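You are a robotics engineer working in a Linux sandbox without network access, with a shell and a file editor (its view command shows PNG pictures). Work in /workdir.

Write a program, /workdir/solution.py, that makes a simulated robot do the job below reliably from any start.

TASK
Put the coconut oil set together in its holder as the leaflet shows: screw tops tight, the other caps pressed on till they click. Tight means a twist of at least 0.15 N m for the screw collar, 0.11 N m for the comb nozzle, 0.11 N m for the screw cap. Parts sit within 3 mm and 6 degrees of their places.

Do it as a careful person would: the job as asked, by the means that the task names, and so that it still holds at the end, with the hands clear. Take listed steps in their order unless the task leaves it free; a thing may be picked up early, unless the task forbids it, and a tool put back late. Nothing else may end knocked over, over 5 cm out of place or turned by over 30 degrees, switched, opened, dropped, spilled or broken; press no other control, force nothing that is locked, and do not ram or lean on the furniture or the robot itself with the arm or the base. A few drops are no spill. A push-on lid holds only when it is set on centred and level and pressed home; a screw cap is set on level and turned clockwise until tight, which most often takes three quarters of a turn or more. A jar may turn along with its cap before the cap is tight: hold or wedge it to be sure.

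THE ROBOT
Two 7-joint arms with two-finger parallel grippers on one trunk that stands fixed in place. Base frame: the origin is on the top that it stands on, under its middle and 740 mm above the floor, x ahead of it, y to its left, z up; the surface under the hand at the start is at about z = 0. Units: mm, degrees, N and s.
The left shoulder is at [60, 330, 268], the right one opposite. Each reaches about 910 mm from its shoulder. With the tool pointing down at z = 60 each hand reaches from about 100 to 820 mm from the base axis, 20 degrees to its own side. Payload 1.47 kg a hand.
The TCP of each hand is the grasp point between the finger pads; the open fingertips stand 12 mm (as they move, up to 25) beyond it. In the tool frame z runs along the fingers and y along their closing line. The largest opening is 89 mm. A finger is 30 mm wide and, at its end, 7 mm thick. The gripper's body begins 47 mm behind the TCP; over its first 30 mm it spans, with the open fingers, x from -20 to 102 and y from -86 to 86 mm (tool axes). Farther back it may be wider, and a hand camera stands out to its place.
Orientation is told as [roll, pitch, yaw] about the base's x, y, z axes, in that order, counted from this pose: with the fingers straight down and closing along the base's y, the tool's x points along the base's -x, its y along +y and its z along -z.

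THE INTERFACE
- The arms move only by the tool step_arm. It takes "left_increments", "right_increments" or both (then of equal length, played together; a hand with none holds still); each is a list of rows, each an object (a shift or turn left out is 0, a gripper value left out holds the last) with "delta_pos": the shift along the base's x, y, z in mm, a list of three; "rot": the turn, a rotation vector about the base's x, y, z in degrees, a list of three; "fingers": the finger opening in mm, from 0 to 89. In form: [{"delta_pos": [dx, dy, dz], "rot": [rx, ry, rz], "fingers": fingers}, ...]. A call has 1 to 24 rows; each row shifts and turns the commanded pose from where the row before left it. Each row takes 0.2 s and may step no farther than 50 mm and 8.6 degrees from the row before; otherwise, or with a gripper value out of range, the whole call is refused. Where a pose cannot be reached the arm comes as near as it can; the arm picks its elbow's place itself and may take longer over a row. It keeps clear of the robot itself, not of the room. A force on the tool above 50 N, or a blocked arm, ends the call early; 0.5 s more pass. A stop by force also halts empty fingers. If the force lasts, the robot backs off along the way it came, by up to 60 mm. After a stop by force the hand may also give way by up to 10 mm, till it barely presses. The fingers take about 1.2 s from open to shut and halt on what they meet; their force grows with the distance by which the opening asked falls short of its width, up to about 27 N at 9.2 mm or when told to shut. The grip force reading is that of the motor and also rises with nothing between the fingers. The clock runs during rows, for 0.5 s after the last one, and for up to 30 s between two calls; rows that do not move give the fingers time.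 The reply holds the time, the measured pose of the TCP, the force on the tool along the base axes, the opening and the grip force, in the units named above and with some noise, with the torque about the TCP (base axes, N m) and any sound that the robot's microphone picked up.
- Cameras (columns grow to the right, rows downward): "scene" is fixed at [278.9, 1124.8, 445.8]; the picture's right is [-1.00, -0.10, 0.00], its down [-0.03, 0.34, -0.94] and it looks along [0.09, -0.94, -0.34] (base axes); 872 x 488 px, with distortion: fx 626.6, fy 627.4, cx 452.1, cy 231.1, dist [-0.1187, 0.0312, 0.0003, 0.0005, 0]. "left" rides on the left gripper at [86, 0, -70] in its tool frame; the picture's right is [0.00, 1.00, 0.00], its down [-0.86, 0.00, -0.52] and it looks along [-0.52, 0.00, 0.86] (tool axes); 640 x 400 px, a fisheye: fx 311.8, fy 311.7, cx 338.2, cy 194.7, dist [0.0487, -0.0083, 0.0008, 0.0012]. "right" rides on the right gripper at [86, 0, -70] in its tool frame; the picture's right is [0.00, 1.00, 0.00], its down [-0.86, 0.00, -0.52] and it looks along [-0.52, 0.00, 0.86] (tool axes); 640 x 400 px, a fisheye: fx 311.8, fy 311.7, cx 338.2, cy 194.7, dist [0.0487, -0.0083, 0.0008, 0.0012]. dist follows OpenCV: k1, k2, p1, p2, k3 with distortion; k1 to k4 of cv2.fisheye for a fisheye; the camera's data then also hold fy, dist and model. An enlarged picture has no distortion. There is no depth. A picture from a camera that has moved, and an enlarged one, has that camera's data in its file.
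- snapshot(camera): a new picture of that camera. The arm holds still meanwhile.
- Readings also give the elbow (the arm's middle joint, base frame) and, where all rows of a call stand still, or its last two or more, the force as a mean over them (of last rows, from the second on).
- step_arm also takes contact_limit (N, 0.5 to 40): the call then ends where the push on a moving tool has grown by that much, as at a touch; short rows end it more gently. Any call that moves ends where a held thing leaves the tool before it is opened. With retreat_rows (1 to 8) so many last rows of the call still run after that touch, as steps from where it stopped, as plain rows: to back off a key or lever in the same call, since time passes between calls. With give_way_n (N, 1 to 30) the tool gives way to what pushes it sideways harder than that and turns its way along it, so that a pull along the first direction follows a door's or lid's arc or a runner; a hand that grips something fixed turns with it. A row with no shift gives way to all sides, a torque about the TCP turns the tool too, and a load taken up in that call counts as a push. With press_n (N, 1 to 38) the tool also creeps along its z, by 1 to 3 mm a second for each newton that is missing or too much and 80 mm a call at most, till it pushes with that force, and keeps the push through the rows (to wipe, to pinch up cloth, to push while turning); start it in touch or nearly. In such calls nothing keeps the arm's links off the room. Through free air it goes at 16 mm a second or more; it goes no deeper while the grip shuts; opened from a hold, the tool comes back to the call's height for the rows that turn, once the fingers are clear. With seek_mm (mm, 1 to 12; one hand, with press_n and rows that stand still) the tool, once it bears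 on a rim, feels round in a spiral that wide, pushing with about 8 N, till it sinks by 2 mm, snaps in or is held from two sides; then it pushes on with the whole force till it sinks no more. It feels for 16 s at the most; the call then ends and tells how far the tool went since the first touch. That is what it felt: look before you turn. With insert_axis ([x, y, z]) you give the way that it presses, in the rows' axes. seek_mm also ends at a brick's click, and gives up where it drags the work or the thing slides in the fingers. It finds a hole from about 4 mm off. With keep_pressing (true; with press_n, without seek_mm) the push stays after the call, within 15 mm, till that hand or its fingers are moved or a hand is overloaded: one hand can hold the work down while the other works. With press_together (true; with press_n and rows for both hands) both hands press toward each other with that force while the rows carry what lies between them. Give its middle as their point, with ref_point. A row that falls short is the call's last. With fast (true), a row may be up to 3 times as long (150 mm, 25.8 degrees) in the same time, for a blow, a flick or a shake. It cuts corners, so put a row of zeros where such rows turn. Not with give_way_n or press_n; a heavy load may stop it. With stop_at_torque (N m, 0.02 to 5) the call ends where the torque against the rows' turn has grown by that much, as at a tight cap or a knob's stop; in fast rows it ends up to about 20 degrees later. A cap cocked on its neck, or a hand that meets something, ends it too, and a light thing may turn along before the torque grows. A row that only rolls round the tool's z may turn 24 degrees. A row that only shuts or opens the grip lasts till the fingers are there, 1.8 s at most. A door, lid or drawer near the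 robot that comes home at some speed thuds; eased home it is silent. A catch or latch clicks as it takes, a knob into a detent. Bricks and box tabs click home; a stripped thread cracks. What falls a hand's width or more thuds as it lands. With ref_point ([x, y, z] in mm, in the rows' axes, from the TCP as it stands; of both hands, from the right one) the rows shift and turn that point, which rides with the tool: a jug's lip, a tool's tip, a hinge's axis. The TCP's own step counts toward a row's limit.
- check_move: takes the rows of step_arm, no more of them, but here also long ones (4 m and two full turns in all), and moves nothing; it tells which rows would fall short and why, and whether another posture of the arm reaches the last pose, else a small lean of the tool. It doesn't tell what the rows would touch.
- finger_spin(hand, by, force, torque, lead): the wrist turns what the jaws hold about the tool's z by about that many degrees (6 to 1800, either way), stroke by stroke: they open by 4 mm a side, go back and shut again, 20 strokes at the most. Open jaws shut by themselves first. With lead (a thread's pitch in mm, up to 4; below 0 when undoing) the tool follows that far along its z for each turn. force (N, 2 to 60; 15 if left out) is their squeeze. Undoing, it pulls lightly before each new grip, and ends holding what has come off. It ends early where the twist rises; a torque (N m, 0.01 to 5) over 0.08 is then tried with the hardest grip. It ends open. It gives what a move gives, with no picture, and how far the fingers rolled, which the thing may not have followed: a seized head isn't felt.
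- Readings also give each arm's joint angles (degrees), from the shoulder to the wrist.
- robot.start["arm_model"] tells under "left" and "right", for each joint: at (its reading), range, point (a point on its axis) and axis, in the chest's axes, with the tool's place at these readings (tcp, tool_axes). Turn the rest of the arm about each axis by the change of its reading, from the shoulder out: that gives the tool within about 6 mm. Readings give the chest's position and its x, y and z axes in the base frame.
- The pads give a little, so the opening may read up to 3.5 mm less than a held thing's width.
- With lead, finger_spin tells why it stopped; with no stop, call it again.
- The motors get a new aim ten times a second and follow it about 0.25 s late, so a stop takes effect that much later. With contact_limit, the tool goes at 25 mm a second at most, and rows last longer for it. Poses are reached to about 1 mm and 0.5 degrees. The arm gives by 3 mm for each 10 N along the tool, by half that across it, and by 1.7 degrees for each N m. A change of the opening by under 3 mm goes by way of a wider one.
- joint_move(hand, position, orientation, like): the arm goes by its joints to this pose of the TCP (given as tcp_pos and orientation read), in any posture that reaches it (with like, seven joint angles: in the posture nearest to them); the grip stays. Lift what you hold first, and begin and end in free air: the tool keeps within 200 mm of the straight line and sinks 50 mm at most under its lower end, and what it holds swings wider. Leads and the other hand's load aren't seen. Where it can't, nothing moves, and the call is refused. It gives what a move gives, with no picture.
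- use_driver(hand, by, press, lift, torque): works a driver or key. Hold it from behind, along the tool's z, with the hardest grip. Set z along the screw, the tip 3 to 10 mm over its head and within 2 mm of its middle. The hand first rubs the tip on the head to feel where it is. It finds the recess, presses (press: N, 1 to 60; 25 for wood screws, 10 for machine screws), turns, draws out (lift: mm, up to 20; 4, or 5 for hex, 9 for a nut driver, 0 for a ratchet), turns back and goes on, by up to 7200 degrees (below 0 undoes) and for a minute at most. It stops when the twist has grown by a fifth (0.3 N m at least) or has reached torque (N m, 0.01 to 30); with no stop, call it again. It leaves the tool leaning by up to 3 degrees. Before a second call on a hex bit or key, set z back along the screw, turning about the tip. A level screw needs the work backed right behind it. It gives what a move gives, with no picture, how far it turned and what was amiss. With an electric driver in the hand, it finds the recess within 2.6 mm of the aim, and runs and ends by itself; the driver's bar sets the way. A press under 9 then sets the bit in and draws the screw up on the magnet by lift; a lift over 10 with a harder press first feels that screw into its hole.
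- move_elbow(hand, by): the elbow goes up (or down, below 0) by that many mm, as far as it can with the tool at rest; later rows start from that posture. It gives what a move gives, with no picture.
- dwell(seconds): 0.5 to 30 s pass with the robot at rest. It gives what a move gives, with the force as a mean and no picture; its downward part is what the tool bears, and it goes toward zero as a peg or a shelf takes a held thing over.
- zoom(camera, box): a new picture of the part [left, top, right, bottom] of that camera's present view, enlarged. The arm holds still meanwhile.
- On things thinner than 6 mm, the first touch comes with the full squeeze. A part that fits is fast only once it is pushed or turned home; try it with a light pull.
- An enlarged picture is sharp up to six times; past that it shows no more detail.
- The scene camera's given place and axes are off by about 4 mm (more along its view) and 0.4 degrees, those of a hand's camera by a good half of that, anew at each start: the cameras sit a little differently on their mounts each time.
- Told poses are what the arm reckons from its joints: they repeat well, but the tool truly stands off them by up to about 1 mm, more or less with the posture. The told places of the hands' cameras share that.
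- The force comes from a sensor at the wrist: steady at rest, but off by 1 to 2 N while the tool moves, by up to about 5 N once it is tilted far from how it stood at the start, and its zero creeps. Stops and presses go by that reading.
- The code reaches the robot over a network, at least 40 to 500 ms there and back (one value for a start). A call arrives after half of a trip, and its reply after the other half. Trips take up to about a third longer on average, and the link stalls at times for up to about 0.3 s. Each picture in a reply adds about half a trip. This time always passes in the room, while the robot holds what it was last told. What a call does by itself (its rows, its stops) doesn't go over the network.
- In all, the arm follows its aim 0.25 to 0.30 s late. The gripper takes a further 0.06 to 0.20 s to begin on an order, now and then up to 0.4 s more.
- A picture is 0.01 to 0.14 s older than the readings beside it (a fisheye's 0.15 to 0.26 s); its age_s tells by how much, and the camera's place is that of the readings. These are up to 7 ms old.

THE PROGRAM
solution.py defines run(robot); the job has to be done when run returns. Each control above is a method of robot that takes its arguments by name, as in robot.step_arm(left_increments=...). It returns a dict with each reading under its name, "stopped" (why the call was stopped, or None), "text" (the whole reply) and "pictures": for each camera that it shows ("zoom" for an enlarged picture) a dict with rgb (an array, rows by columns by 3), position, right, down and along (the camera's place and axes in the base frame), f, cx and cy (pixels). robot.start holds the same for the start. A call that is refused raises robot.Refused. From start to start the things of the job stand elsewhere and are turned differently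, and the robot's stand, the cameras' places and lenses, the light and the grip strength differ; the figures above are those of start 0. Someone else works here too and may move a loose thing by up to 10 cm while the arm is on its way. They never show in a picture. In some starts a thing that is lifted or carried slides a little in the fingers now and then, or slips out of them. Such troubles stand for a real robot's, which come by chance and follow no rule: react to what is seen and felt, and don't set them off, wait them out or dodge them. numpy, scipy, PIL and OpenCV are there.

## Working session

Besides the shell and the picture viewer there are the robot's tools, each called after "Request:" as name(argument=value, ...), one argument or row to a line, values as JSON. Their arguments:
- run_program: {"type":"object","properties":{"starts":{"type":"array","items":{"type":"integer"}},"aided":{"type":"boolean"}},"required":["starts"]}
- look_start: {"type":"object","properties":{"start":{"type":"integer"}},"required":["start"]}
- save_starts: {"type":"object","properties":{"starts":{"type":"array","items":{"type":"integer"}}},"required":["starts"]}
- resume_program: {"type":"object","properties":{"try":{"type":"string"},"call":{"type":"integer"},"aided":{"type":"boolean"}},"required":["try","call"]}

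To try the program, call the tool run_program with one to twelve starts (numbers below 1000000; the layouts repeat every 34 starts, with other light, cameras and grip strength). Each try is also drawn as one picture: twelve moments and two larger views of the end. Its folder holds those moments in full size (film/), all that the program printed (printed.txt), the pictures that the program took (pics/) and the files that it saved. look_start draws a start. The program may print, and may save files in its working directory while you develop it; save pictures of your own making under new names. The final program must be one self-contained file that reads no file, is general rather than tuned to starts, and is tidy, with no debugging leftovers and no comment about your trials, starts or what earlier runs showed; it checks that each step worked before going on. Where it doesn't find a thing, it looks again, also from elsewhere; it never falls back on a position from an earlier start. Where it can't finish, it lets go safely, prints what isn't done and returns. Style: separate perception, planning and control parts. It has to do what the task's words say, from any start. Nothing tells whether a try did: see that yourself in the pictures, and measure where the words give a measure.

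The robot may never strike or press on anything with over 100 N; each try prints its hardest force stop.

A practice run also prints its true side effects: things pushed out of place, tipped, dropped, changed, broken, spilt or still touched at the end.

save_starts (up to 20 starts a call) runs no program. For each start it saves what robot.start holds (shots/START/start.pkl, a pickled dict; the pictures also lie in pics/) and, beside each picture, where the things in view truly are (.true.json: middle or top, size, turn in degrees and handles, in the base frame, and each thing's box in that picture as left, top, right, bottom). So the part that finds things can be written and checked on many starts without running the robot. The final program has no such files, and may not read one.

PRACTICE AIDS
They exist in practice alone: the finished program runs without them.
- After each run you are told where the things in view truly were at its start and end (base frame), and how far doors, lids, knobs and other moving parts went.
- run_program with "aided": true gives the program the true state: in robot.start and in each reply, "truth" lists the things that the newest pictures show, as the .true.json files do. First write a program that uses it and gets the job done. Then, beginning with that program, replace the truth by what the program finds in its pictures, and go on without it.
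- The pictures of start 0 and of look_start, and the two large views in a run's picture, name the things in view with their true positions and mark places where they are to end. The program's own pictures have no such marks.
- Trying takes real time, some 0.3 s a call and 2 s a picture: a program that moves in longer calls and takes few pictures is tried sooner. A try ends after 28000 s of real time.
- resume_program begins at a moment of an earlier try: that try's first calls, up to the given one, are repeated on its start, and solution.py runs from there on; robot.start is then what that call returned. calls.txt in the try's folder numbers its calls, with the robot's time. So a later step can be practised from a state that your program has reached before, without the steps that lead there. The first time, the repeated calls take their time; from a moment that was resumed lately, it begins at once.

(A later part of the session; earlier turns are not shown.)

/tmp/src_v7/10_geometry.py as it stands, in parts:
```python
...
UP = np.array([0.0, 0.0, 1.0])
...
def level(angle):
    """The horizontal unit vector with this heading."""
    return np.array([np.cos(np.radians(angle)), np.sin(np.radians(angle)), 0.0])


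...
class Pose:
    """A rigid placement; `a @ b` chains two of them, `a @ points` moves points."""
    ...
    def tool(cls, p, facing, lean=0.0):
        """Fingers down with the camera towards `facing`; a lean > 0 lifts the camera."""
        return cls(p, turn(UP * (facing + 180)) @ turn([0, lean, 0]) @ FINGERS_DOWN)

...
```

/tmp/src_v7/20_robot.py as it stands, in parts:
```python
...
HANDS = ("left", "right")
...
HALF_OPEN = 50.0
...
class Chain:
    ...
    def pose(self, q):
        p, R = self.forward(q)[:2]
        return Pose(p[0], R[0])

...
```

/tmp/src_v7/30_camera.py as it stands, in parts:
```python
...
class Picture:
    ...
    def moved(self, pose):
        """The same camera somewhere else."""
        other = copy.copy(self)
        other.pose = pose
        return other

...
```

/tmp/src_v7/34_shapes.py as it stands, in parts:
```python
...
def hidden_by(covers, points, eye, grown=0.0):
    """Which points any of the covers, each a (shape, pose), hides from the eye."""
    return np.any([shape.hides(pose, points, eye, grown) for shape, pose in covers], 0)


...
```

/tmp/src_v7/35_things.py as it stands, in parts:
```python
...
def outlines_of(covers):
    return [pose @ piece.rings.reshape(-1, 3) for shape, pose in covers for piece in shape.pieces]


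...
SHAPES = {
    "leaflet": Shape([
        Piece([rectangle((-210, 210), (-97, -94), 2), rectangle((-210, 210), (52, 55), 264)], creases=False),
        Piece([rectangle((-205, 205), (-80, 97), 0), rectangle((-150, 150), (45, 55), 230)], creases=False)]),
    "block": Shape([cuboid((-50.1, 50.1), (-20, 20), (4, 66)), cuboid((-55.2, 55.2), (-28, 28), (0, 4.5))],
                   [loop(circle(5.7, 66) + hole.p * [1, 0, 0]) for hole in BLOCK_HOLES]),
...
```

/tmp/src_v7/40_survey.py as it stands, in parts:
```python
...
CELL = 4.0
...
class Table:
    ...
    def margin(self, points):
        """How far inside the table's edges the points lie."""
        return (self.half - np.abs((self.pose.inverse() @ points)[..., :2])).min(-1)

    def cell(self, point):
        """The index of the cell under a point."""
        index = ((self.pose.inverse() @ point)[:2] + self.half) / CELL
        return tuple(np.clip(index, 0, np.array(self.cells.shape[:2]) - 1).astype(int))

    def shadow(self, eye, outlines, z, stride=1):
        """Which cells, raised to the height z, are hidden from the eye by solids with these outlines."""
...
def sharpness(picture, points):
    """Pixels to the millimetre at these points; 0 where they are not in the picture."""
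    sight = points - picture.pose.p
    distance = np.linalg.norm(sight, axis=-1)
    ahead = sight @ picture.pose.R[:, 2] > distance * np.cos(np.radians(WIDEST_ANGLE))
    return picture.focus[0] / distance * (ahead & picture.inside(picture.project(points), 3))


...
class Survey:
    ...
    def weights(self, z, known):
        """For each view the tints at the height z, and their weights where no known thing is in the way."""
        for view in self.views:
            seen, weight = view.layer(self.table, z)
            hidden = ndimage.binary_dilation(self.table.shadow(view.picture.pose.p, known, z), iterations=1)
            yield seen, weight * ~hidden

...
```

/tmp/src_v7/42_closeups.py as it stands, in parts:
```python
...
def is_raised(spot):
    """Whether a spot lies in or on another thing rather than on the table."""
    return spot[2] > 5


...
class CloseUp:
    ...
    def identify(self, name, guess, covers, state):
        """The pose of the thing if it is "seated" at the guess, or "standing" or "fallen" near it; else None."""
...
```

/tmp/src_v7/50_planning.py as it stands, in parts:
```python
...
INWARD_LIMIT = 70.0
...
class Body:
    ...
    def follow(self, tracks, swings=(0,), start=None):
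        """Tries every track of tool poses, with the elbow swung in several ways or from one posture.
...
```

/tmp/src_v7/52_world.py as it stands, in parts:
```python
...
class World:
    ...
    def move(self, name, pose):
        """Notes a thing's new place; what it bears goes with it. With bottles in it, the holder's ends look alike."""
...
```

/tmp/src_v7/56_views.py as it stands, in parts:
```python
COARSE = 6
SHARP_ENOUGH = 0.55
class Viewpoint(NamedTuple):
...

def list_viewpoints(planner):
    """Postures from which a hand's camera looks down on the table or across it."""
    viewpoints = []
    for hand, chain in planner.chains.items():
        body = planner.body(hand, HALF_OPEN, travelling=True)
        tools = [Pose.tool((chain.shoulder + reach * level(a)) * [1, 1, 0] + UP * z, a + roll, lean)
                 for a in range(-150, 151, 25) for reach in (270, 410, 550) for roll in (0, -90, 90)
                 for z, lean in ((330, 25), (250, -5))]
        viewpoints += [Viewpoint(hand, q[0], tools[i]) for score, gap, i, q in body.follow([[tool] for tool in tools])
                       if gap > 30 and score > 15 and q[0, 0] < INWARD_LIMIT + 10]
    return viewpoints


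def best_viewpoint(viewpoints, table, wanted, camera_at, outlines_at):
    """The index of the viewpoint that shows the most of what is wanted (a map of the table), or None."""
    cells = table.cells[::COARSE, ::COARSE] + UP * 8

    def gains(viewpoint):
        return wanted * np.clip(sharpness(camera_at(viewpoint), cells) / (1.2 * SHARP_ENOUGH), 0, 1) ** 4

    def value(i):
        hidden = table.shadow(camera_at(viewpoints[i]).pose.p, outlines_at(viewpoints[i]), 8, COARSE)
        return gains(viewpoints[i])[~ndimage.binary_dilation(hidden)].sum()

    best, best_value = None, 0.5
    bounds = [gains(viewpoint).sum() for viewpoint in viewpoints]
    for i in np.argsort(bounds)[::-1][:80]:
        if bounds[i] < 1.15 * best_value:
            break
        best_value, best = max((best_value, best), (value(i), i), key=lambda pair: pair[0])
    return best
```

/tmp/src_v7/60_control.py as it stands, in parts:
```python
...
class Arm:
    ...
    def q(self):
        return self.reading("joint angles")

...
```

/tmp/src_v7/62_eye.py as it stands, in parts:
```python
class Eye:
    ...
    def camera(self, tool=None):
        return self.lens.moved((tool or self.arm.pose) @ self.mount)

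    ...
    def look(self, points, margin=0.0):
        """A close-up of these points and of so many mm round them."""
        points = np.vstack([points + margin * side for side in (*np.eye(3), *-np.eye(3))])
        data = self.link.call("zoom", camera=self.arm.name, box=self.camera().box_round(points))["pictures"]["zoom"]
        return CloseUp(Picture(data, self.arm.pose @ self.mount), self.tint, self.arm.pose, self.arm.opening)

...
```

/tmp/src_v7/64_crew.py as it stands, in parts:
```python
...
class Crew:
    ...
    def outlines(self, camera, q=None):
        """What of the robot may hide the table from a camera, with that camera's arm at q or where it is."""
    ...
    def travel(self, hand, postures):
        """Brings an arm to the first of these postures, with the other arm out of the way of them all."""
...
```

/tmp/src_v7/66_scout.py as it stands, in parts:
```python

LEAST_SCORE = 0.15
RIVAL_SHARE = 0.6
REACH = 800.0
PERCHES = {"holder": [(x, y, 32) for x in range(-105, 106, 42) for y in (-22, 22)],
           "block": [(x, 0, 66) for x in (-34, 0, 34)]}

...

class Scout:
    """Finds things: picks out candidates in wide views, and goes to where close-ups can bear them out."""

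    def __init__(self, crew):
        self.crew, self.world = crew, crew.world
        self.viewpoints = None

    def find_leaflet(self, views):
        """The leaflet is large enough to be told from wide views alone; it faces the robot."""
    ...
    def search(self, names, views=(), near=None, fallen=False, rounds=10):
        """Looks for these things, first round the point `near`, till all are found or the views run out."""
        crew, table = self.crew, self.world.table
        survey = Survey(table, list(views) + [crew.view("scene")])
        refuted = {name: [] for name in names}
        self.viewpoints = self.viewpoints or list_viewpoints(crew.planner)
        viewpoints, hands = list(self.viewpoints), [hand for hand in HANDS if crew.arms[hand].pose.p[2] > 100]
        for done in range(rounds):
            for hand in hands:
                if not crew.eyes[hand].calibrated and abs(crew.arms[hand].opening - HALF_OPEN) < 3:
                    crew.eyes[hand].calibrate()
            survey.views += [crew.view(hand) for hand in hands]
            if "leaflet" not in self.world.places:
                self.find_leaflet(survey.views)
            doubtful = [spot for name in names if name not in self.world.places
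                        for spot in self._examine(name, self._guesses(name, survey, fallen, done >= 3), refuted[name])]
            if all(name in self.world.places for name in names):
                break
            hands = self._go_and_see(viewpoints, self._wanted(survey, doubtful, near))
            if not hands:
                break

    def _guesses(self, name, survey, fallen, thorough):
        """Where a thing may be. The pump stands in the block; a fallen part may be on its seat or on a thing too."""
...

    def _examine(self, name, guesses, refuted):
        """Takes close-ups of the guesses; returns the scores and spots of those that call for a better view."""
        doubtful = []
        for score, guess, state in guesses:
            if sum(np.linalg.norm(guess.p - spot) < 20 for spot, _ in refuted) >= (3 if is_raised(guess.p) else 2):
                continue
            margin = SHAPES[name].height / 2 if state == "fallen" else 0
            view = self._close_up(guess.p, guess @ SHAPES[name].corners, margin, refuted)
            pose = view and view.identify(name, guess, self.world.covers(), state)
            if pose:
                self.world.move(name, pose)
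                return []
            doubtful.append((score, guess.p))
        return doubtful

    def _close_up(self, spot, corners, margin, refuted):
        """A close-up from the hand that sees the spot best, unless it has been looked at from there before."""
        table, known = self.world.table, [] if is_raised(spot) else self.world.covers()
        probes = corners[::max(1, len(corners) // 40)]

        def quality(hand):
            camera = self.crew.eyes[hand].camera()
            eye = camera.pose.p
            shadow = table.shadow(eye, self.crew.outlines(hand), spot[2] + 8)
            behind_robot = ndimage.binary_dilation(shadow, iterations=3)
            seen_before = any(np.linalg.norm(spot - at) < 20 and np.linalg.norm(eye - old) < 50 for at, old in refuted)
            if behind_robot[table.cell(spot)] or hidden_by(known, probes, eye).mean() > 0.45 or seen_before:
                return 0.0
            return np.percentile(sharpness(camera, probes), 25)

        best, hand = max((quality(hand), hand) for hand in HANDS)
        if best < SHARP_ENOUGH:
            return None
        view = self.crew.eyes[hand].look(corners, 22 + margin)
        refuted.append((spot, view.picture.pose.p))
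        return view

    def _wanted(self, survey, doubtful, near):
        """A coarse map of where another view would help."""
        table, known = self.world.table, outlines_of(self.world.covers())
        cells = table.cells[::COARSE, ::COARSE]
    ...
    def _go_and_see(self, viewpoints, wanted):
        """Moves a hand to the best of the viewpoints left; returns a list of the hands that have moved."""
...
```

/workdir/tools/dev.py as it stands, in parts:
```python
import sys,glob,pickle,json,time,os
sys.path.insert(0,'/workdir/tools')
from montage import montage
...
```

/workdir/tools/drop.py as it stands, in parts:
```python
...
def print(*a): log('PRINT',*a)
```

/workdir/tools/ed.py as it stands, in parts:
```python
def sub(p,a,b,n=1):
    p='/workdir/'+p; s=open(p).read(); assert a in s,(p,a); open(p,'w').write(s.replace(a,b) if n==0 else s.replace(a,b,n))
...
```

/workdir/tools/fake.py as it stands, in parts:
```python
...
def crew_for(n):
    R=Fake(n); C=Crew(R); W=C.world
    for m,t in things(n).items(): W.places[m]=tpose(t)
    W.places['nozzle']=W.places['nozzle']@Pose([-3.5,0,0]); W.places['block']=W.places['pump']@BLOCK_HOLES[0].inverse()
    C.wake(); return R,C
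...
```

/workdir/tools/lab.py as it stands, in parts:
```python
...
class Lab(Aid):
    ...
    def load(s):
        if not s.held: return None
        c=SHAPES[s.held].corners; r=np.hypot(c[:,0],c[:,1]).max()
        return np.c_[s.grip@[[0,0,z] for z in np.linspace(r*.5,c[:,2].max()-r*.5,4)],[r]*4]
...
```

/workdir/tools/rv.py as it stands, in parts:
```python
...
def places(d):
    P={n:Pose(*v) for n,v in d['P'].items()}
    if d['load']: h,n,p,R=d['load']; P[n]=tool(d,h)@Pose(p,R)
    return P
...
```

```bash
cd /workdir; cat > tools/vp15b.py <<'EOF'
from fake import *
n=int(sys.argv[1]); name=sys.argv[2]
R,C=crew_for(n); W=C.world; pose=W.places.pop(name)
if len(sys.argv)>3: pose=Pose([float(sys.argv[3]),float(sys.argv[4]),0])
spot=pose.p; print(spot, INWARD_LIMIT)
corners=pose@SHAPES[name].corners; probes=corners[::max(1,len(corners)//40)]
table=W.table; planner=C.planner; t=time.time(); V=[]
for hand, chain in planner.chains.items():
    body = planner.body(hand, HALF_OPEN, travelling=True)
    tools = [Pose.tool(spot*[1,1,0] + reach * level(a) + UP * z, a + roll, lean)
             for a in range(0, 360, 15) for reach in (150, 240, 330, 420) for roll in (0, -60, 60, -90, 90)
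             for z, lean in ((330, 25), (250, -5), (200,-20))]
    V += [Viewpoint(hand, q[0], tools[i]) for score, gap, i, q in body.follow([[tool] for tool in tools])
                   if gap > 30 and score > 15 and q[0, 0] < INWARD_LIMIT + 10]
print(len(V),time.time()-t)
out=[]
for i,v in enumerate(V):
    cam=C.eyes[v.hand].camera(v.tool); eye=cam.pose.p
    s=np.percentile(sharpness(cam,probes),25)
    if s<0.55: continue
    sh=table.shadow(eye,C.outlines(v.hand,v.q),spot[2]+8)
    d=ndimage.distance_transform_cdt(~sh,'taxicab')[table.cell(spot)]
    if d>3: out.append((s,d,v,eye))
print(time.time()-t)
for s,d,v,eye in sorted(out,key=lambda o:-o[0])[:40]:
    t=time.time()
    R2,C2=crew_for(n); C2.world.places.pop(name); t=time.time()
    try: C2.travel(v.hand,v.q); r='ok %d'%R2.moves
    except Trouble as e: r='!!'
    print(v.hand,v.tool.p.round(),round(v.tool.yaw),round(v.tool.lean),'eye',eye.round(),'sharp %.2f'%s,'free',d,'q1 %.0f'%v.q[0],r,'%.1f'%(time.time()-t))
EOF
python3 tools/vp15b.py 15 cap
```

```text
[-91.  24.   0.] 70.0
480 0.7954831123352051
1.7006630897521973
right [141.  86. 200.] 75 -20 eye [168. 187. 236.] sharp 0.83 free 4 q1 78 ok 3 0.1
left [141.  86. 200.] 75 -20 eye [169. 186. 236.] sharp 0.83 free 4 q1 65 ok 2 0.0
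left [-153.  256.  200.] 105 -20 eye [-179.  357.  236.] sharp 0.76 free 15 q1 -171 ok 2 0.0
left [141.  86. 250.] 75 -5 eye [165. 174. 312.] sharp 0.75 free 4 q1 70 ok 2 0.0
right [141.  86. 250.] 75 -5 eye [165. 175. 312.] sharp 0.75 free 4 q1 79 ok 1 0.0
left [117. 144. 250.] 30 -5 eye [196. 189. 312.] sharp 0.70 free 4 q1 68 ok 1 0.0
left [-176.  343.  200.] 45 -20 eye [-102.  416.  236.] sharp 0.69 free 15 q1 -166 ok 2 0.0
left [-256.  310.  200.] 60 -20 eye [-203.  399.  236.] sharp 0.69 free 15 q1 -171 ok 2 0.0
right [195. 189. 200.] 90 -20 eye [195. 294. 236.] sharp 0.69 free 7 q1 78 ok 2 0.1
right [-256. -262.  200.] -60 -20 eye [-204. -353.  236.] sharp 0.69 free 15 q1 -171 !! 5.3
left [-324.  257.  200.] 75 -20 eye [-297.  358.  236.] sharp 0.69 free 15 q1 -171 ok 3 0.0
left [195. 189. 200.] 90 -20 eye [196. 293. 236.] sharp 0.69 free 7 q1 29 ok 1 0.0
right [ -91. -306.  200.] -150 -20 eye [-182. -358.  236.] sharp 0.69 free 15 q1 -171 !! 4.8
left [-91. 354. 200.] 150 -20 eye [-181.  407.  236.] sharp 0.69 free 15 q1 -165 ok 2 0.0
right [228. 109. 250.] 105 -5 eye [204. 198. 312.] sharp 0.69 free 4 q1 71 ok 1 0.0
right [-176. -295.  200.] -45 -20 eye [-102. -369.  236.] sharp 0.69 free 15 q1 -171 !! 4.6
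left [-176.  343.  200.] 165 -20 eye [-277.  371.  236.] sharp 0.69 free 15 q1 -171 ok 2 0.0
left [-91. 354. 250.] 180 -5 eye [-182.  355.  312.] sharp 0.69 free 15 q1 -171 ok 2 0.0
left [-176.  343.  250.] -165 -5 eye [-265.  320.  312.] sharp 0.69 free 15 q1 -171 ok 2 0.0
left [-176.  343.  250.] 45 -5 eye [-111.  407.  312.] sharp 0.64 free 15 q1 -171 ok 2 0.0
left [195. 189. 250.] 90 -5 eye [196. 280. 312.] sharp 0.64 free 7 q1 43 ok 1 0.0
right [195. 189. 250.] 90 -5 eye [195. 281. 312.] sharp 0.64 free 7 q1 76 ok 2 0.1
left [-91. 354. 250.] 150 -5 eye [-169.  400.  312.] sharp 0.64 free 15 q1 -169 ok 2 0.0
left [-176.  343.  250.] 165 -5 eye [-264.  367.  312.] sharp 0.64 free 15 q1 -171 ok 2 0.0
left [-176.  343.  200.] 105 -20 eye [-202.  443.  236.] sharp 0.64 free 15 q1 -166 ok 2 0.0
right [-176. -295.  200.] -105 -20 eye [-204. -396.  236.] sharp 0.64 free 15 q1 -171 !! 4.9
left [-256.  310.  200.] 120 -20 eye [-307.  400.  236.] sharp 0.64 free 15 q1 -171 ok 2 0.0
right [-256. -262.  200.] -120 -20 eye [-309. -353.  236.] sharp 0.64 free 15 q1 -171 !! 5.9
left [-176.  343.  250.] 105 -5 eye [-199.  431.  312.] sharp 0.61 free 15 q1 -171 ok 2 0.0
right [195. 189. 330.] 120 25 eye [170. 231. 430.] sharp 0.59 free 6 q1 68 ok 1 0.0
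left [-324.  257.  330.] -135 25 eye [-359.  224.  429.] sharp 0.59 free 8 q1 -171 ok 2 0.0
left [-91. 354. 330.] 180 25 eye [-139.  355.  429.] sharp 0.59 free 13 q1 -152 ok 3 0.0
left [-176.  343.  330.] -165 25 eye [-223.  331.  429.] sharp 0.59 free 12 q1 -166 ok 3 0.0
left [-256.  310.  330.] -150 25 eye [-298.  287.  429.] sharp 0.59 free 10 q1 -171 ok 2 0.0
left [-301.  388.  200.] 60 -20 eye [-248.  477.  236.] sharp 0.59 free 15 q1 -166 ok 2 0.0
left [-200.  430.  200.] 45 -20 eye [-126.  503.  236.] sharp 0.59 free 15 q1 -151 ok 2 0.0
left [-91. 444. 200.] 150 -20 eye [-181.  497.  236.] sharp 0.59 free 15 q1 -145 ok 2 0.0
left [-388.  321.  200.] 75 -20 eye [-360.  421.  236.] sharp 0.59 free 15 q1 -171 ok 2 0.0
right [ -91. -396.  200.] -150 -20 eye [-182. -448.  236.] sharp 0.59 free 15 q1 -155 !! 4.6
left [-91. 444. 200.] 30 -20 eye [ -0. 495. 236.] sharp 0.59 free 14 q1 -123 ok 3 0.0
```

```bash
cd /workdir; cat > /tmp/e1.py <<'EOF'
import sys; sys.path.insert(0,'/workdir/tools')
from ed import *
sub('src/56_views.py','''def list_viewpoints(planner):
    """Postures from which a hand's camera looks down on the table or across it."""
    viewpoints = []
    for hand, chain in planner.chains.items():
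        body = planner.body(hand, HALF_OPEN, travelling=True)
        tools = [Pose.tool((chain.shoulder + reach * level(a)) * [1, 1, 0] + UP * z, a + roll, lean)
                 for a in range(-150, 151, 25) for reach in (270, 410, 550) for roll in (0, -90, 90)
                 for z, lean in ((330, 25), (250, -5))]
''','''def list_viewpoints(planner, spot=None):
    """Postures from which a hand's camera looks down on the table or across it; round a spot, if one is given."""
    viewpoints = []
    for hand, chain in planner.chains.items():
        body = planner.body(hand, HALF_OPEN, travelling=True)
        middle, azimuths, reaches = ((chain.shoulder, range(-150, 151, 25), (270, 410, 550)) if spot is None
                                     else (spot, range(0, 360, 15), (150, 240, 330, 390)))
        tools = [Pose.tool((middle + reach * level(a)) * [1, 1, 0] + UP * z, a + roll, lean)
                 for a in azimuths for reach in reaches for roll in (0, -90, 90) for z, lean in ((330, 25), (250, -5))]
''')
sub('src/56_views.py','''def best_viewpoint(''','''def sight(table, camera, outlines, covers, spot, corners, leeway=3):
    """How sharply a camera shows a thing at a spot; 0 if too little, or if the robot or the covers hide it.

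    The spot has to lie more than `leeway` cells of the table from what the robot's outlines hide.
    """
    eye, probes = camera.pose.p, corners[::max(1, len(corners) // 40)]
    sharp = np.percentile(sharpness(camera, probes), 25)
    if sharp < SHARP_ENOUGH or not is_raised(spot) and hidden_by(covers, probes, eye).mean() > 0.45:
        return 0.0
    behind_robot = ndimage.binary_dilation(table.shadow(eye, outlines, spot[2] + 8), iterations=leeway)
    return 0.0 if behind_robot[table.cell(spot)] else sharp


def best_viewpoint(''')
s=open('/workdir/src/66_scout.py').read()
a=s.index('    def _examine('); 
s=s[:a]+'''    def _examine(self, name, guesses, refuted):
        """Takes close-ups of the guesses; returns those that call for a better view."""
        doubts = []
        for score, guess, state in guesses:
            looks = [eye for spot, eye in refuted if np.linalg.norm(guess.p - spot) < 20]
            if len(looks) >= (3 if is_raised(guess.p) else 2):
                continue
            corners = guess @ SHAPES[name].corners
            view = self._close_up(guess.p, corners, SHAPES[name].height / 2 if state == "fallen" else 0, looks)
            pose = view and view.identify(name, guess, self.world.covers(), state)
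            if pose:
                self.world.move(name, pose)
                return []
            if view:
                refuted.append((guess.p, view.picture.pose.p))
            doubts.append(Doubt(score, guess.p, corners, bool(view or looks)))
        return doubts

    def _close_up(self, spot, corners, margin, looks):
        """A close-up from the hand that sees the spot best, unless it has been looked at from there before."""
        def quality(hand):
            camera = self.crew.eyes[hand].camera()
            if any(np.linalg.norm(camera.pose.p - eye) < 50 for eye in looks):
                return 0.0
            return sight(self.world.table, camera, self.crew.outlines(hand), self.world.covers(), spot, corners)

        best, hand = max((quality(hand), hand) for hand in HANDS)
        return self.crew.eyes[hand].look(corners, 22 + margin) if best else None

    def _wanted(self, survey, doubts, near):
        """A coarse map of where another view would help."""
        table, known = self.world.table, outlines_of(self.world.covers())
        cells = table.cells[::COARSE, ::COARSE]
        seen = sum(weight for _, weight in survey.weights(8, known))[::COARSE, ::COARSE]
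        reach = np.min([np.linalg.norm((cells - arm.chain.shoulder)[..., :2], axis=2)
                        for arm in self.crew.arms.values()], 0)
        wanted = np.exp(-seen / 0.2) * np.clip((REACH - reach) / 150, 0, 1) * np.clip(table.margin(cells) / 150, 0, 1)
        if near is not None:
            wanted *= 0.1 + 3 * np.exp(-(np.linalg.norm((cells - near)[..., :2], axis=2) / 150) ** 2)
        for doubt in doubts:
            radius = 90 if is_raised(doubt.spot) else 1.1 * COARSE * CELL
            round_it = np.linalg.norm((cells - doubt.spot)[..., :2], axis=2) < radius
            wanted += 100 * doubt.score * round_it / max(round_it.sum(), 1)
        return wanted

    def _overviews(self, viewpoints, wanted):
        """Takes the viewpoints out of the list one by one, those first that show the most of what is wanted."""
        crew, known = self.crew, outlines_of(self.world.covers())
        while True:
            index = best_viewpoint(viewpoints, self.world.table, wanted, lambda v: crew.eyes[v.hand].camera(v.tool),
                                   lambda v: crew.outlines(v.hand, v.q) + known)
            if index is None:
                return
            yield viewpoints.pop(index)

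    def _approaches(self, doubts, approached):
        """Viewpoints, best first, with a clear sight of the likeliest spot that no close-up has shown yet."""
        crew, table, covers = self.crew, self.world.table, self.world.covers()
        unseen = [doubt for doubt in doubts if doubt.score > STRONG and not doubt.examined
                  and all(np.linalg.norm(doubt.spot - spot) > 20 for spot in approached)]
        if not unseen:
            return []
        _, spot, corners, _ = max(unseen, key=lambda doubt: doubt.score)
        approached.append(spot)
        rated = []
        for v in list_viewpoints(crew.planner, spot):
            sharp = sight(table, crew.eyes[v.hand].camera(v.tool), crew.outlines(v.hand, v.q), covers, spot, corners, 5)
            if sharp > 1.05 * SHARP_ENOUGH:
                rated.append((np.abs(v.q - crew.arms[v.hand].q)[:6].max() - 300 * sharp, v))
        return [v for _, v in sorted(rated, key=lambda pair: pair[0])]

    def _visit(self, viewpoints):
        """Moves a hand to the first of the viewpoints that it gets to; returns a list of the hands that have moved."""
        crew = self.crew
        for viewpoint in itertools.islice(viewpoints, 4):
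            if crew.load and crew.load.hand == viewpoint.hand:
                continue
            try:
                crew.travel(viewpoint.hand, viewpoint.q)
                return [viewpoint.hand]
            except Trouble as trouble:
                print(trouble)
        return []
'''
open('/workdir/src/66_scout.py','w').write(s)
sub('src/66_scout.py','''LEAST_SCORE = 0.15
''','''LEAST_SCORE = 0.15
STRONG = 0.5
''')
sub('src/66_scout.py','''class Scout:''','''class Doubt(NamedTuple):
    """A guess that has not been borne out so far, and whether any close-up of it has been examined."""

    score: float
    spot: np.ndarray
    corners: np.ndarray
    examined: bool


class Scout:''')
sub('src/66_scout.py','''        refuted = {name: [] for name in names}
''','''        refuted, approached = {name: [] for name in names}, []
''')
sub('src/66_scout.py','''            doubtful = [spot for name in names if name not in self.world.places
                        for spot in self._examine(name, self._guesses(name, survey, fallen, done >= 3), refuted[name])]
            if all(name in self.world.places for name in names):
                break
            hands = self._go_and_see(viewpoints, self._wanted(survey, doubtful, near))
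''','''            doubts = [doubt for name in names if name not in self.world.places
                      for doubt in self._examine(name, self._guesses(name, survey, fallen, done >= 3), refuted[name])]
            if all(name in self.world.places for name in names):
                break
            hands = self._visit(self._approaches(doubts, approached)) if done in CLOSE_ROUNDS else []
            hands = hands or self._visit(self._overviews(viewpoints, self._wanted(survey, doubts, near)))
''')
sub('src/66_scout.py','''REACH = 800.0
''','''REACH = 800.0
CLOSE_ROUNDS = (3, 5, 7)
''')
EOF
python3 /tmp/e1.py; awk 'length>120' src/*.py; sed -n 1,75p src/66_scout.py; grep -n "_go_and_see\|_close_up\|_examine" -r src tools/*.py | grep -v "^src/66"; cat tools/dev.py | head -20
```

```text
LEAST_SCORE = 0.15
STRONG = 0.5
RIVAL_SHARE = 0.6
REACH = 800.0
CLOSE_ROUNDS = (3, 5, 7)
PERCHES = {"holder": [(x, y, 32) for x in range(-105, 106, 42) for y in (-22, 22)],
           "block": [(x, 0, 66) for x in (-34, 0, 34)]}


class Guess(NamedTuple):
    """Where a thing may be, and whether it would be "standing", "fallen" or "seated" there."""

    score: float
    pose: Pose
    state: str


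class Doubt(NamedTuple):
    """A guess that has not been borne out so far, and whether any close-up of it has been examined."""

    score: float
    spot: np.ndarray
    corners: np.ndarray
    examined: bool


class Scout:
    """Finds things: picks out candidates in wide views, and goes to where close-ups can bear them out."""

    def __init__(self, crew):
        self.crew, self.world = crew, crew.world
        self.viewpoints = None

    def find_leaflet(self, views):
        """The leaflet is large enough to be told from wide views alone; it faces the robot."""
        guesses = [self.world.places["leaflet"]] if "leaflet" in self.world.places else [
            pose for score, pose in Survey(self.world.table, views).candidates("leaflet", [])
            if score > 0.3 and pose.R[:, 1] @ pose.p > 0]
        if guesses:
            fitter = Fitter(SHAPES["leaflet"], [(view.picture, []) for view in views])
            self.world.places["leaflet"] = fitter.find(guesses[0], (16, 16, 0, 0, 0, 5), 4, keep=2).pose
            for view in views:
                view.picture.forget_edges()

    def search(self, names, views=(), near=None, fallen=False, rounds=10):
        """Looks for these things, first round the point `near`, till all are found or the views run out."""
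        crew, table = self.crew, self.world.table
        survey = Survey(table, list(views) + [crew.view("scene")])
        refuted, approached = {name: [] for name in names}, []
        self.viewpoints = self.viewpoints or list_viewpoints(crew.planner)
        viewpoints, hands = list(self.viewpoints), [hand for hand in HANDS if crew.arms[hand].pose.p[2] > 100]
        for done in range(rounds):
            for hand in hands:
                if not crew.eyes[hand].calibrated and abs(crew.arms[hand].opening - HALF_OPEN) < 3:
                    crew.eyes[hand].calibrate()
            survey.views += [crew.view(hand) for hand in hands]
            if "leaflet" not in self.world.places:
                self.find_leaflet(survey.views)
            doubts = [doubt for name in names if name not in self.world.places
                      for doubt in self._examine(name, self._guesses(name, survey, fallen, done >= 3), refuted[name])]
            if all(name in self.world.places for name in names):
                break
            hands = self._visit(self._approaches(doubts, approached)) if done in CLOSE_ROUNDS else []
            hands = hands or self._visit(self._overviews(viewpoints, self._wanted(survey, doubts, near)))
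            if not hands:
                break

    def _guesses(self, name, survey, fallen, thorough):
        """Where a thing may be. The pump stands in the block; a fallen part may be on its seat or on a thing too."""
        places, fallen = self.world.places, fallen and name in PARTS
        guesses = [Guess(0.5, self.world.lost[name], "standing")] if name in self.world.lost.keys() - PARTS else []
        if name != "pump" or fallen:
            candidates = survey.candidates(name, outlines_of(self.world.covers()))
tools/fal.py:10:    if not d or not('_close_up' in d['tag'] or '_grip' in d['tag']): continue
tools/ghost.py:11:    if '_close_up' not in d['tag']: continue
tools/mouth.py:8:        if not d or not('_grip' in d['tag'] or '_aim_at' in d['tag'] or '_close_up' in d['tag']) : continue
tools/mouth.py:10:        if '_close_up' in d['tag']:
import sys,glob,pickle,json,time,os
sys.path.insert(0,'/workdir/tools')
from montage import montage
for _f in sorted(glob.glob('/workdir/src/*.py')): exec(compile(open(_f).read(),_f,'exec'),globals())
np.set_printoptions(precision=2,suppress=True,linewidth=160)
def start(s): return pickle.load(open(f'/workdir/shots/{s}/start.pkl','rb'))
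def truth(s):
    T={}
    for c in ('scene','left','right'):
        for t in json.load(open(f'/workdir/shots/{s}/pics/000_{c}.true.json'))['things']: T[t['name']]=t
    return T
LAYOUTS=[s for s in range(34) if s!=4]
```

```bash
cd /workdir; cat > /tmp/e2.py <<'EOF'
import sys; sys.path.insert(0,'/workdir/tools')
from ed import *
sub('src/66_scout.py','''            hands = self._visit(self._approaches(doubts, approached)) if done in CLOSE_ROUNDS else []
            hands = hands or self._visit(self._overviews(viewpoints, self._wanted(survey, doubts, near)))
''','''            wide = self._overviews(viewpoints, self._wanted(survey, doubts, near))
            close = self._approaches(doubts, approached)
            first, second = (close, wide) if done in CLOSE_ROUNDS else (wide, close)
            hands = self._visit(first) or self._visit(second)
''')
sub('src/66_scout.py','''        if not unseen:
            return []
''','''        if not unseen:
            return
''')
sub('src/66_scout.py','''        return [v for _, v in sorted(rated, key=lambda pair: pair[0])]
''','''        yield from (v for _, v in sorted(rated, key=lambda pair: pair[0]))
''')
EOF
python3 /tmp/e2.py; for s in 253 287 355; do echo == $s; grep "bears cap.* True\|PRINT" runs/053_start$s/log.txt | grep -v "finds no way" | cut -c1-170 | head -12; done; sed -n 140,230p src/42_closeups.py
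```

```text
== 253
   bears cap identify<_examine<search True sup 0.84/100 col 1.00 tilt 90 at[ 268.3 -218.5   11.7] true[ 359.3 -242.5   11.7]
PRINT it is not where it was
   bears cap identify<_examine<search True sup 0.79/121 col 1.00 tilt 90 at[ 271.5 -192.9   11.7] true[ 362.5 -216.9   11.7]
PRINT no arm can get at it
   bears cap identify<_examine<search True sup 0.86/117 col 0.00 tilt 90 at[181.4 277.   43.7] true[272.4 253.   43.7]
PRINT it is not where it was
PRINT the screw cap is not to be found
== 287
PRINT the screw cap is not to be found
== 355
   bears cap identify<_examine<search True sup 0.88/94 col 1.00 tilt 90 at[ 271.9 -216.3   11.7] true[ 362.9 -240.3   11.7]
PRINT it is not where it was
   bears cap identify<_examine<search True sup 0.56/135 col 0.04 tilt 90 at[121.7 224.   43.7] true[212.7 200.   43.7]
PRINT it is not where it was
   bears cap identify<_examine<search True sup 0.54/130 col 0.00 tilt 90 at[122.4 224.2  43.7] true[213.4 200.2  43.7]
PRINT it is not where it was
   bears cap identify<_examine<search True sup 0.56/135 col 0.03 tilt 90 at[121.8 223.9  43.7] true[212.8 199.9  43.7]
PRINT it is not where it was
PRINT the screw cap is not to be found
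            points = turned @ teeth
            pixels = picture.project(points)
            along, upward = (picture.project(points + axis) - pixels for axis in (turned.R[:, 0], turned.R[:, 2]))
            area = np.abs(along[:, 0] * upward[:, 1] - along[:, 1] * upward[:, 0]) / np.square(along).sum(1).max() + 0.1
            seen = picture.inside(pixels) & ~hidden_by(self.hand + [(stem, pose)], points, eye, 0.3)
            column, row = np.round(pixels * seen[:, None]).astype(int).T
            striped = stripes[np.round(heading(along) / 22.5 + 4).astype(int) % 8, row, column]
            free = ~stem.hides(pose, eye + 1.5 * (points - eye), eye, 0.5)
            cue = likeness(self.tints_at(points), "green") * np.where(free, 0.6 + 0.4 * striped, striped) - 0.3
            within = np.where(teeth[:, 0] < 21, 1, -1)
            return (seen * np.sqrt(area) * cue * np.linalg.norm(along, axis=1) * within).sum()

        return max((pose @ Pose.upright((0, 0, 0), yaw) for yaw in range(0, 360, 4)), key=evidence)

    def right_way_round(self, name, pose, covers):
        """A cap's outline is much the same end for end; a sharp rim or a dark hole tells that its mouth is in view."""
        if name not in CAP_MOUTHS:
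            return pose
        eye, radius = self.picture.pose.p, CAP_MOUTHS[name]
        ends = pose, pose @ Pose(UP * SHAPES[name].height, turn([180, 0, 0]))
        opened, closed = sorted(ends, key=lambda end: end.R[:, 2] @ (eye - end.p))
        fitter = Fitter(Shape([lathe((radius, 0), (radius, 0.05))]), [(self.picture, self.in_view(covers))], opened.R)
        rim = fitter.refine(opened, (0.7, 0.7, 0, 0, 0, 0), 0.7)
        if opened.R[:, 2] @ unit(opened.p - eye) < 0.17 or rim.count < 200:
            return pose
        inside, outside = (np.median(self.tints_at(rim.pose @ circle(r, 0))[:, 2])
                           for r in (0.6 * radius, radius + 1.1))
        return opened if rim.support > (LEAST_SUPPORT if outside - inside > 0.5 else SHARP_RIM) else closed

    def track(self, name, pose, covers, reach, turn_by=0.0):
        """The fit of a thing that stands or lies within `reach` mm and `turn_by` degrees of this pose."""
        turn_by = turn_by if name in YAW_PERIODS or is_lying(pose) else 0.0
        step = max(0.6, reach / 9, np.ptp(SHAPES[name].corners) / 150)
        fitter, span = self.fitter(name, covers), (reach, reach, 0, 0, 0, turn_by)
        fit = fitter.find(pose, span, step)
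        if name == "nozzle" and fit.support > LEAST_SUPPORT / 2:
            fit = fitter.refine(self.comb_turned(fit.pose), span, step)
        return fit

    def in_hand(self, name, pose):
        """The fit of a held part that has not tilted; it is taken to have slid only if that fits far better."""
        fitter, square = self.fitter(name, []), name in POCKETS
        kept = fitter.find(pose, (3, 1, 0, 0, 0, 0), 0.6, (3, 1, 0, 0, 0, square))
        sunk = fitter.find(pose, (4, 0, 4.2, 0, 0, 0), 0.6, (4, 1, 4, 0, 0, square))
        return sunk if sunk.support > kept.support + (0.0 if square else 0.1) else kept

    def slid(self, name, pose):
        """The fit of a held part that may have slid or tilted between the fingers."""
        return self.fitter(name, []).find(pose, (8, 0, 10, 0, 20, 0), 1.0, (6, 1, 8, 1, 15, name in POCKETS))

    def seated(self, name, seat, covers):
        """The fit of a part that stands on its seat or somewhat higher."""
        return self.fitter(name, covers).find(seat, (1.2, 1.2, 8, 0, 0, 0), 0.6, (1, 1, 8, 0, 0, name in POCKETS))

    def _fallen(self, name, spot, covers, tilts, free=False):
        """The best fits of a part that lies near a spot at one of these tilts, or at any tilt near them if `free`."""
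        fitter, reach = self.fitter(name, covers), 14 + SHAPES[name].height / 3
        roughs = [fitter.search(resting(name, spot, attitude), np.array([reach, reach, 0, 0, 0, 12]), reach / 11, 1)[0]
                  for attitude in attitudes(name, tilts)]
        fits = []
        for rough in sorted(roughs, key=lambda fit: fit.support * np.sqrt(fit.count))[-6:]:
            fit = fitter.refine(rough.pose, (5, 5, 0, 0, 0, 20), 3)
            if free:
                pose = fitter.refine(fit.pose, (5, 5, 5, 20, 20, 20), 3).pose
                ground = np.r_[(pose @ SHAPES[name].middle)[:2], spot[2]]
                fit = self.track(name, resting(name, ground, pose.R), covers, 8, 6)
            fits.append(fit)
        return fits

    def _standing(self, name, guess, covers):
        """The best fits of a thing that stands near the guess, turned in all the ways that can be told apart."""
        if name in PARTS:
            return [self.track(name, Pose.upright(guess.p, yaw), covers, 14, 15)
                    for yaw in range(0, YAW_PERIODS.get(name, 1), 30)]
        return [self.track(name, guess @ Pose.upright((0, 0, 0), yaw), covers, 16, 8)
                for yaw in range(0, YAW_PERIODS[name], 180)]

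    def _anyhow(self, name, guess, covers):
        """The best fit of a part that has come to rest near the guess, on level ground or leaning on something."""
        heavier = [] if name in POCKETS else [SHAPES[bottle] for bottle in POCKETS]
        unmoved = [cover for cover in covers if cover[0] in heavier]

        def possible(fits):
            fits = [fit for fit in fits
                    if not overlaps(name, fit.pose, unmoved if fit.weight > BEYOND_DOUBT else covers)]
            return likeliest([Fit(guess)] + fits)

        fit = possible(self._standing(name, guess, covers) + self._fallen(name, guess.p, covers, resting_tilts(name)))
        fit = possible([fit, self.track(name, fit.pose, covers, 14, 8)])
        if fit.support > SURE + 0.15:
            return fit
```

```bash
cd /workdir; for s in 253 355; do grep -v "fit cap" runs/053_start$s/log.txt | grep -B3 "bears cap.* True" | grep "pic[0-9]" | sed 's/.* pic/pic/' | tr '\n' ' '; echo; done; grep -v "fit cap" runs/053_start253/log.txt | grep -A8 "bears cap.* True" | cut -c1-150 | head -40; sed -n 230,270p src/42_closeups.py
```

```text
pic52 pic53 pic75 pic76 pic214 pic215 
pic50 pic51 pic100 pic101 pic102 pic192 pic193 pic194 pic297 pic298 pic299 
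   bears cap identify<_examine<search True sup 0.84/100 col 1.00 tilt 90 at[ 268.3 -218.5   11.7] true[ 359.3 -242.5   11.7]
LEG cap left [ 248.3 -205.2   29.2] -14.999999999999998 -173.02352603254954 9.691562144472915 [420.4 544.9   0. ]
107 182s step_ l fingers<take p[-94.9 550.5 250.3] o[  -0.1   -5.1 -144.9] F[ 0.4  0.3 -0.2] Mz -0.01 w 68.9
108 183s joint r _hop<joints<_reach p[ 414.6 -125.   378.4] o[   0.2   -0.1 -150.1] F[-0.2  0.5  0.2] Mz -0.01 w 50.0 dq 2
109 188s joint l _hop<joints<joints p[331.8 551.4 261.9] o[ -1.6  -9.2 107.6] F[ 0.2  0.2 -0.7] Mz 0.01 w 68.9 dq 2
110 189s joint l _hop<joints<joints p[450.7 300.6 261.7] o[ -0.8 -11.7  53. ] F[ 0.4  0.1 -0.7] Mz 0.01 w 68.9 dq 1
111 191s joint l _hop<joints<joints p[349.2   7.8 257.1] o[  0.1 -13.6  -1.5] F[ 0.2  0.5 -0.1] Mz -0.02 w 68.9 dq 1
112 193s joint l _hop<joints<_reach p[ 252.2 -155.   267.6] o[  0.  -14.8   1.3] F[ 0.4  0.  -0.5] Mz 0.00 w 68.9 dq 2
113 194s joint l _hop<joints<_reach p[ 238.7 -205.2  150.6] o[  0.4 -14.9   7. ] F[ 0.9  0.6 -0.7] Mz -0.02 w 68.9 dq 1
--
   bears cap identify<_examine<search True sup 0.79/121 col 1.00 tilt 90 at[ 271.5 -192.9   11.7] true[ 362.5 -216.9   11.7]
PRINT no arm can get at it
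148 0s snaps s view<search<_find pic77
149 0s snaps l glance<view<search pic78
150 0s snaps r glance<view<search pic79
   cand cap 0.99(3) 0.74(394) 0.71(276) 0.66(537)
151 0s zoom l look<_close_up<_examine pic80
   bears cap identify<_examine<search False sup 0.17/174 col 0.00 tilt 0 at[553.  440.5  49.2] true[644.  416.5  49.2]
152 270s joint l _hop<joints<_reach p[165.7 -66.3 249.6] o[ 0.  -4.9 14.9] F[ 0.4  0.2 -0.2] Mz 0.00 w 68.9 dq 3
--
   bears cap identify<_examine<search True sup 0.86/117 col 0.00 tilt 90 at[181.4 277.   43.7] true[272.4 253.   43.7]
LEG cap left [200.8 252.5  62.3] -32.00000000000001 -51.54596128912404 1.3238863830145469 [420.4 544.9   0. ]
320 675s step_ l fingers<take p[330.2 329.2 330. ] o[ -0.2  24.9 -90.2] F[ 0.6  0.2 -0.5] Mz 0.03 w 36.7
321 678s joint l _hop<joints<_reach p[215.  234.8 152.6] o[ -0.3 -32.1 128.6] F[ 0.6 -0.1 -0.6] Mz 0.04 w 36.7 dq 0
322 681s step_ l line<_hovering<__enter__ p[215.1 234.8  97.8] o[  0.2 -32.1 128.4] F[ 0.3  0.2 -0.6] Mz 0.03 w 36.7
323 0s zoom l look<_look_at<_aim_at pic216
324 683s step_ l _hovering<__exit__<take p[214.7 235.  152.9] o[  0.2 -32.  128.4] F[ 0.5 -0.1 -0.5] Mz 0.02 w 36.7
PRINT it is not where it was
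325 0s snaps s view<search<_find pic217
            return fit
        leaning = possible(self._fallen(name, guess.p, covers, resting_tilts(name)[:1] + LEANING_TILTS, free=True))
        return leaning if leaning.support > max(fit.support + 0.08, SURE - 0.05) else fit

    def identify(self, name, guess, covers, state):
        """The pose of the thing if it is "seated" at the guess, or "standing" or "fallen" near it; else None."""
        if state == "seated":
            fit = self.seated(name, guess, covers)
        elif state == "fallen":
            fit = self._anyhow(name, guess, covers)
            if is_raised(guess.p) and (fit.support < SURE - 0.04 or fit.count < 100):
                return None
        else:
            fit = likeliest(self._standing(name, guess, covers))
            fit = likeliest([fit, self.track(name, fit.pose, covers, 14, 8)])
            if overlaps(name, fit.pose, [cover for cover in covers if cover[0] is SHAPES["leaflet"]], 15):
                return None
        return self.right_way_round(name, fit.pose, covers) if self.bears_out(name, fit, covers) else None
```

```bash
cd /workdir; rm -f view/a.png; S=0.55 C=3 python3 tools/rv.py 053_start253 53 76 215 053_start355 51 102 194
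```

```text
(no output)
```

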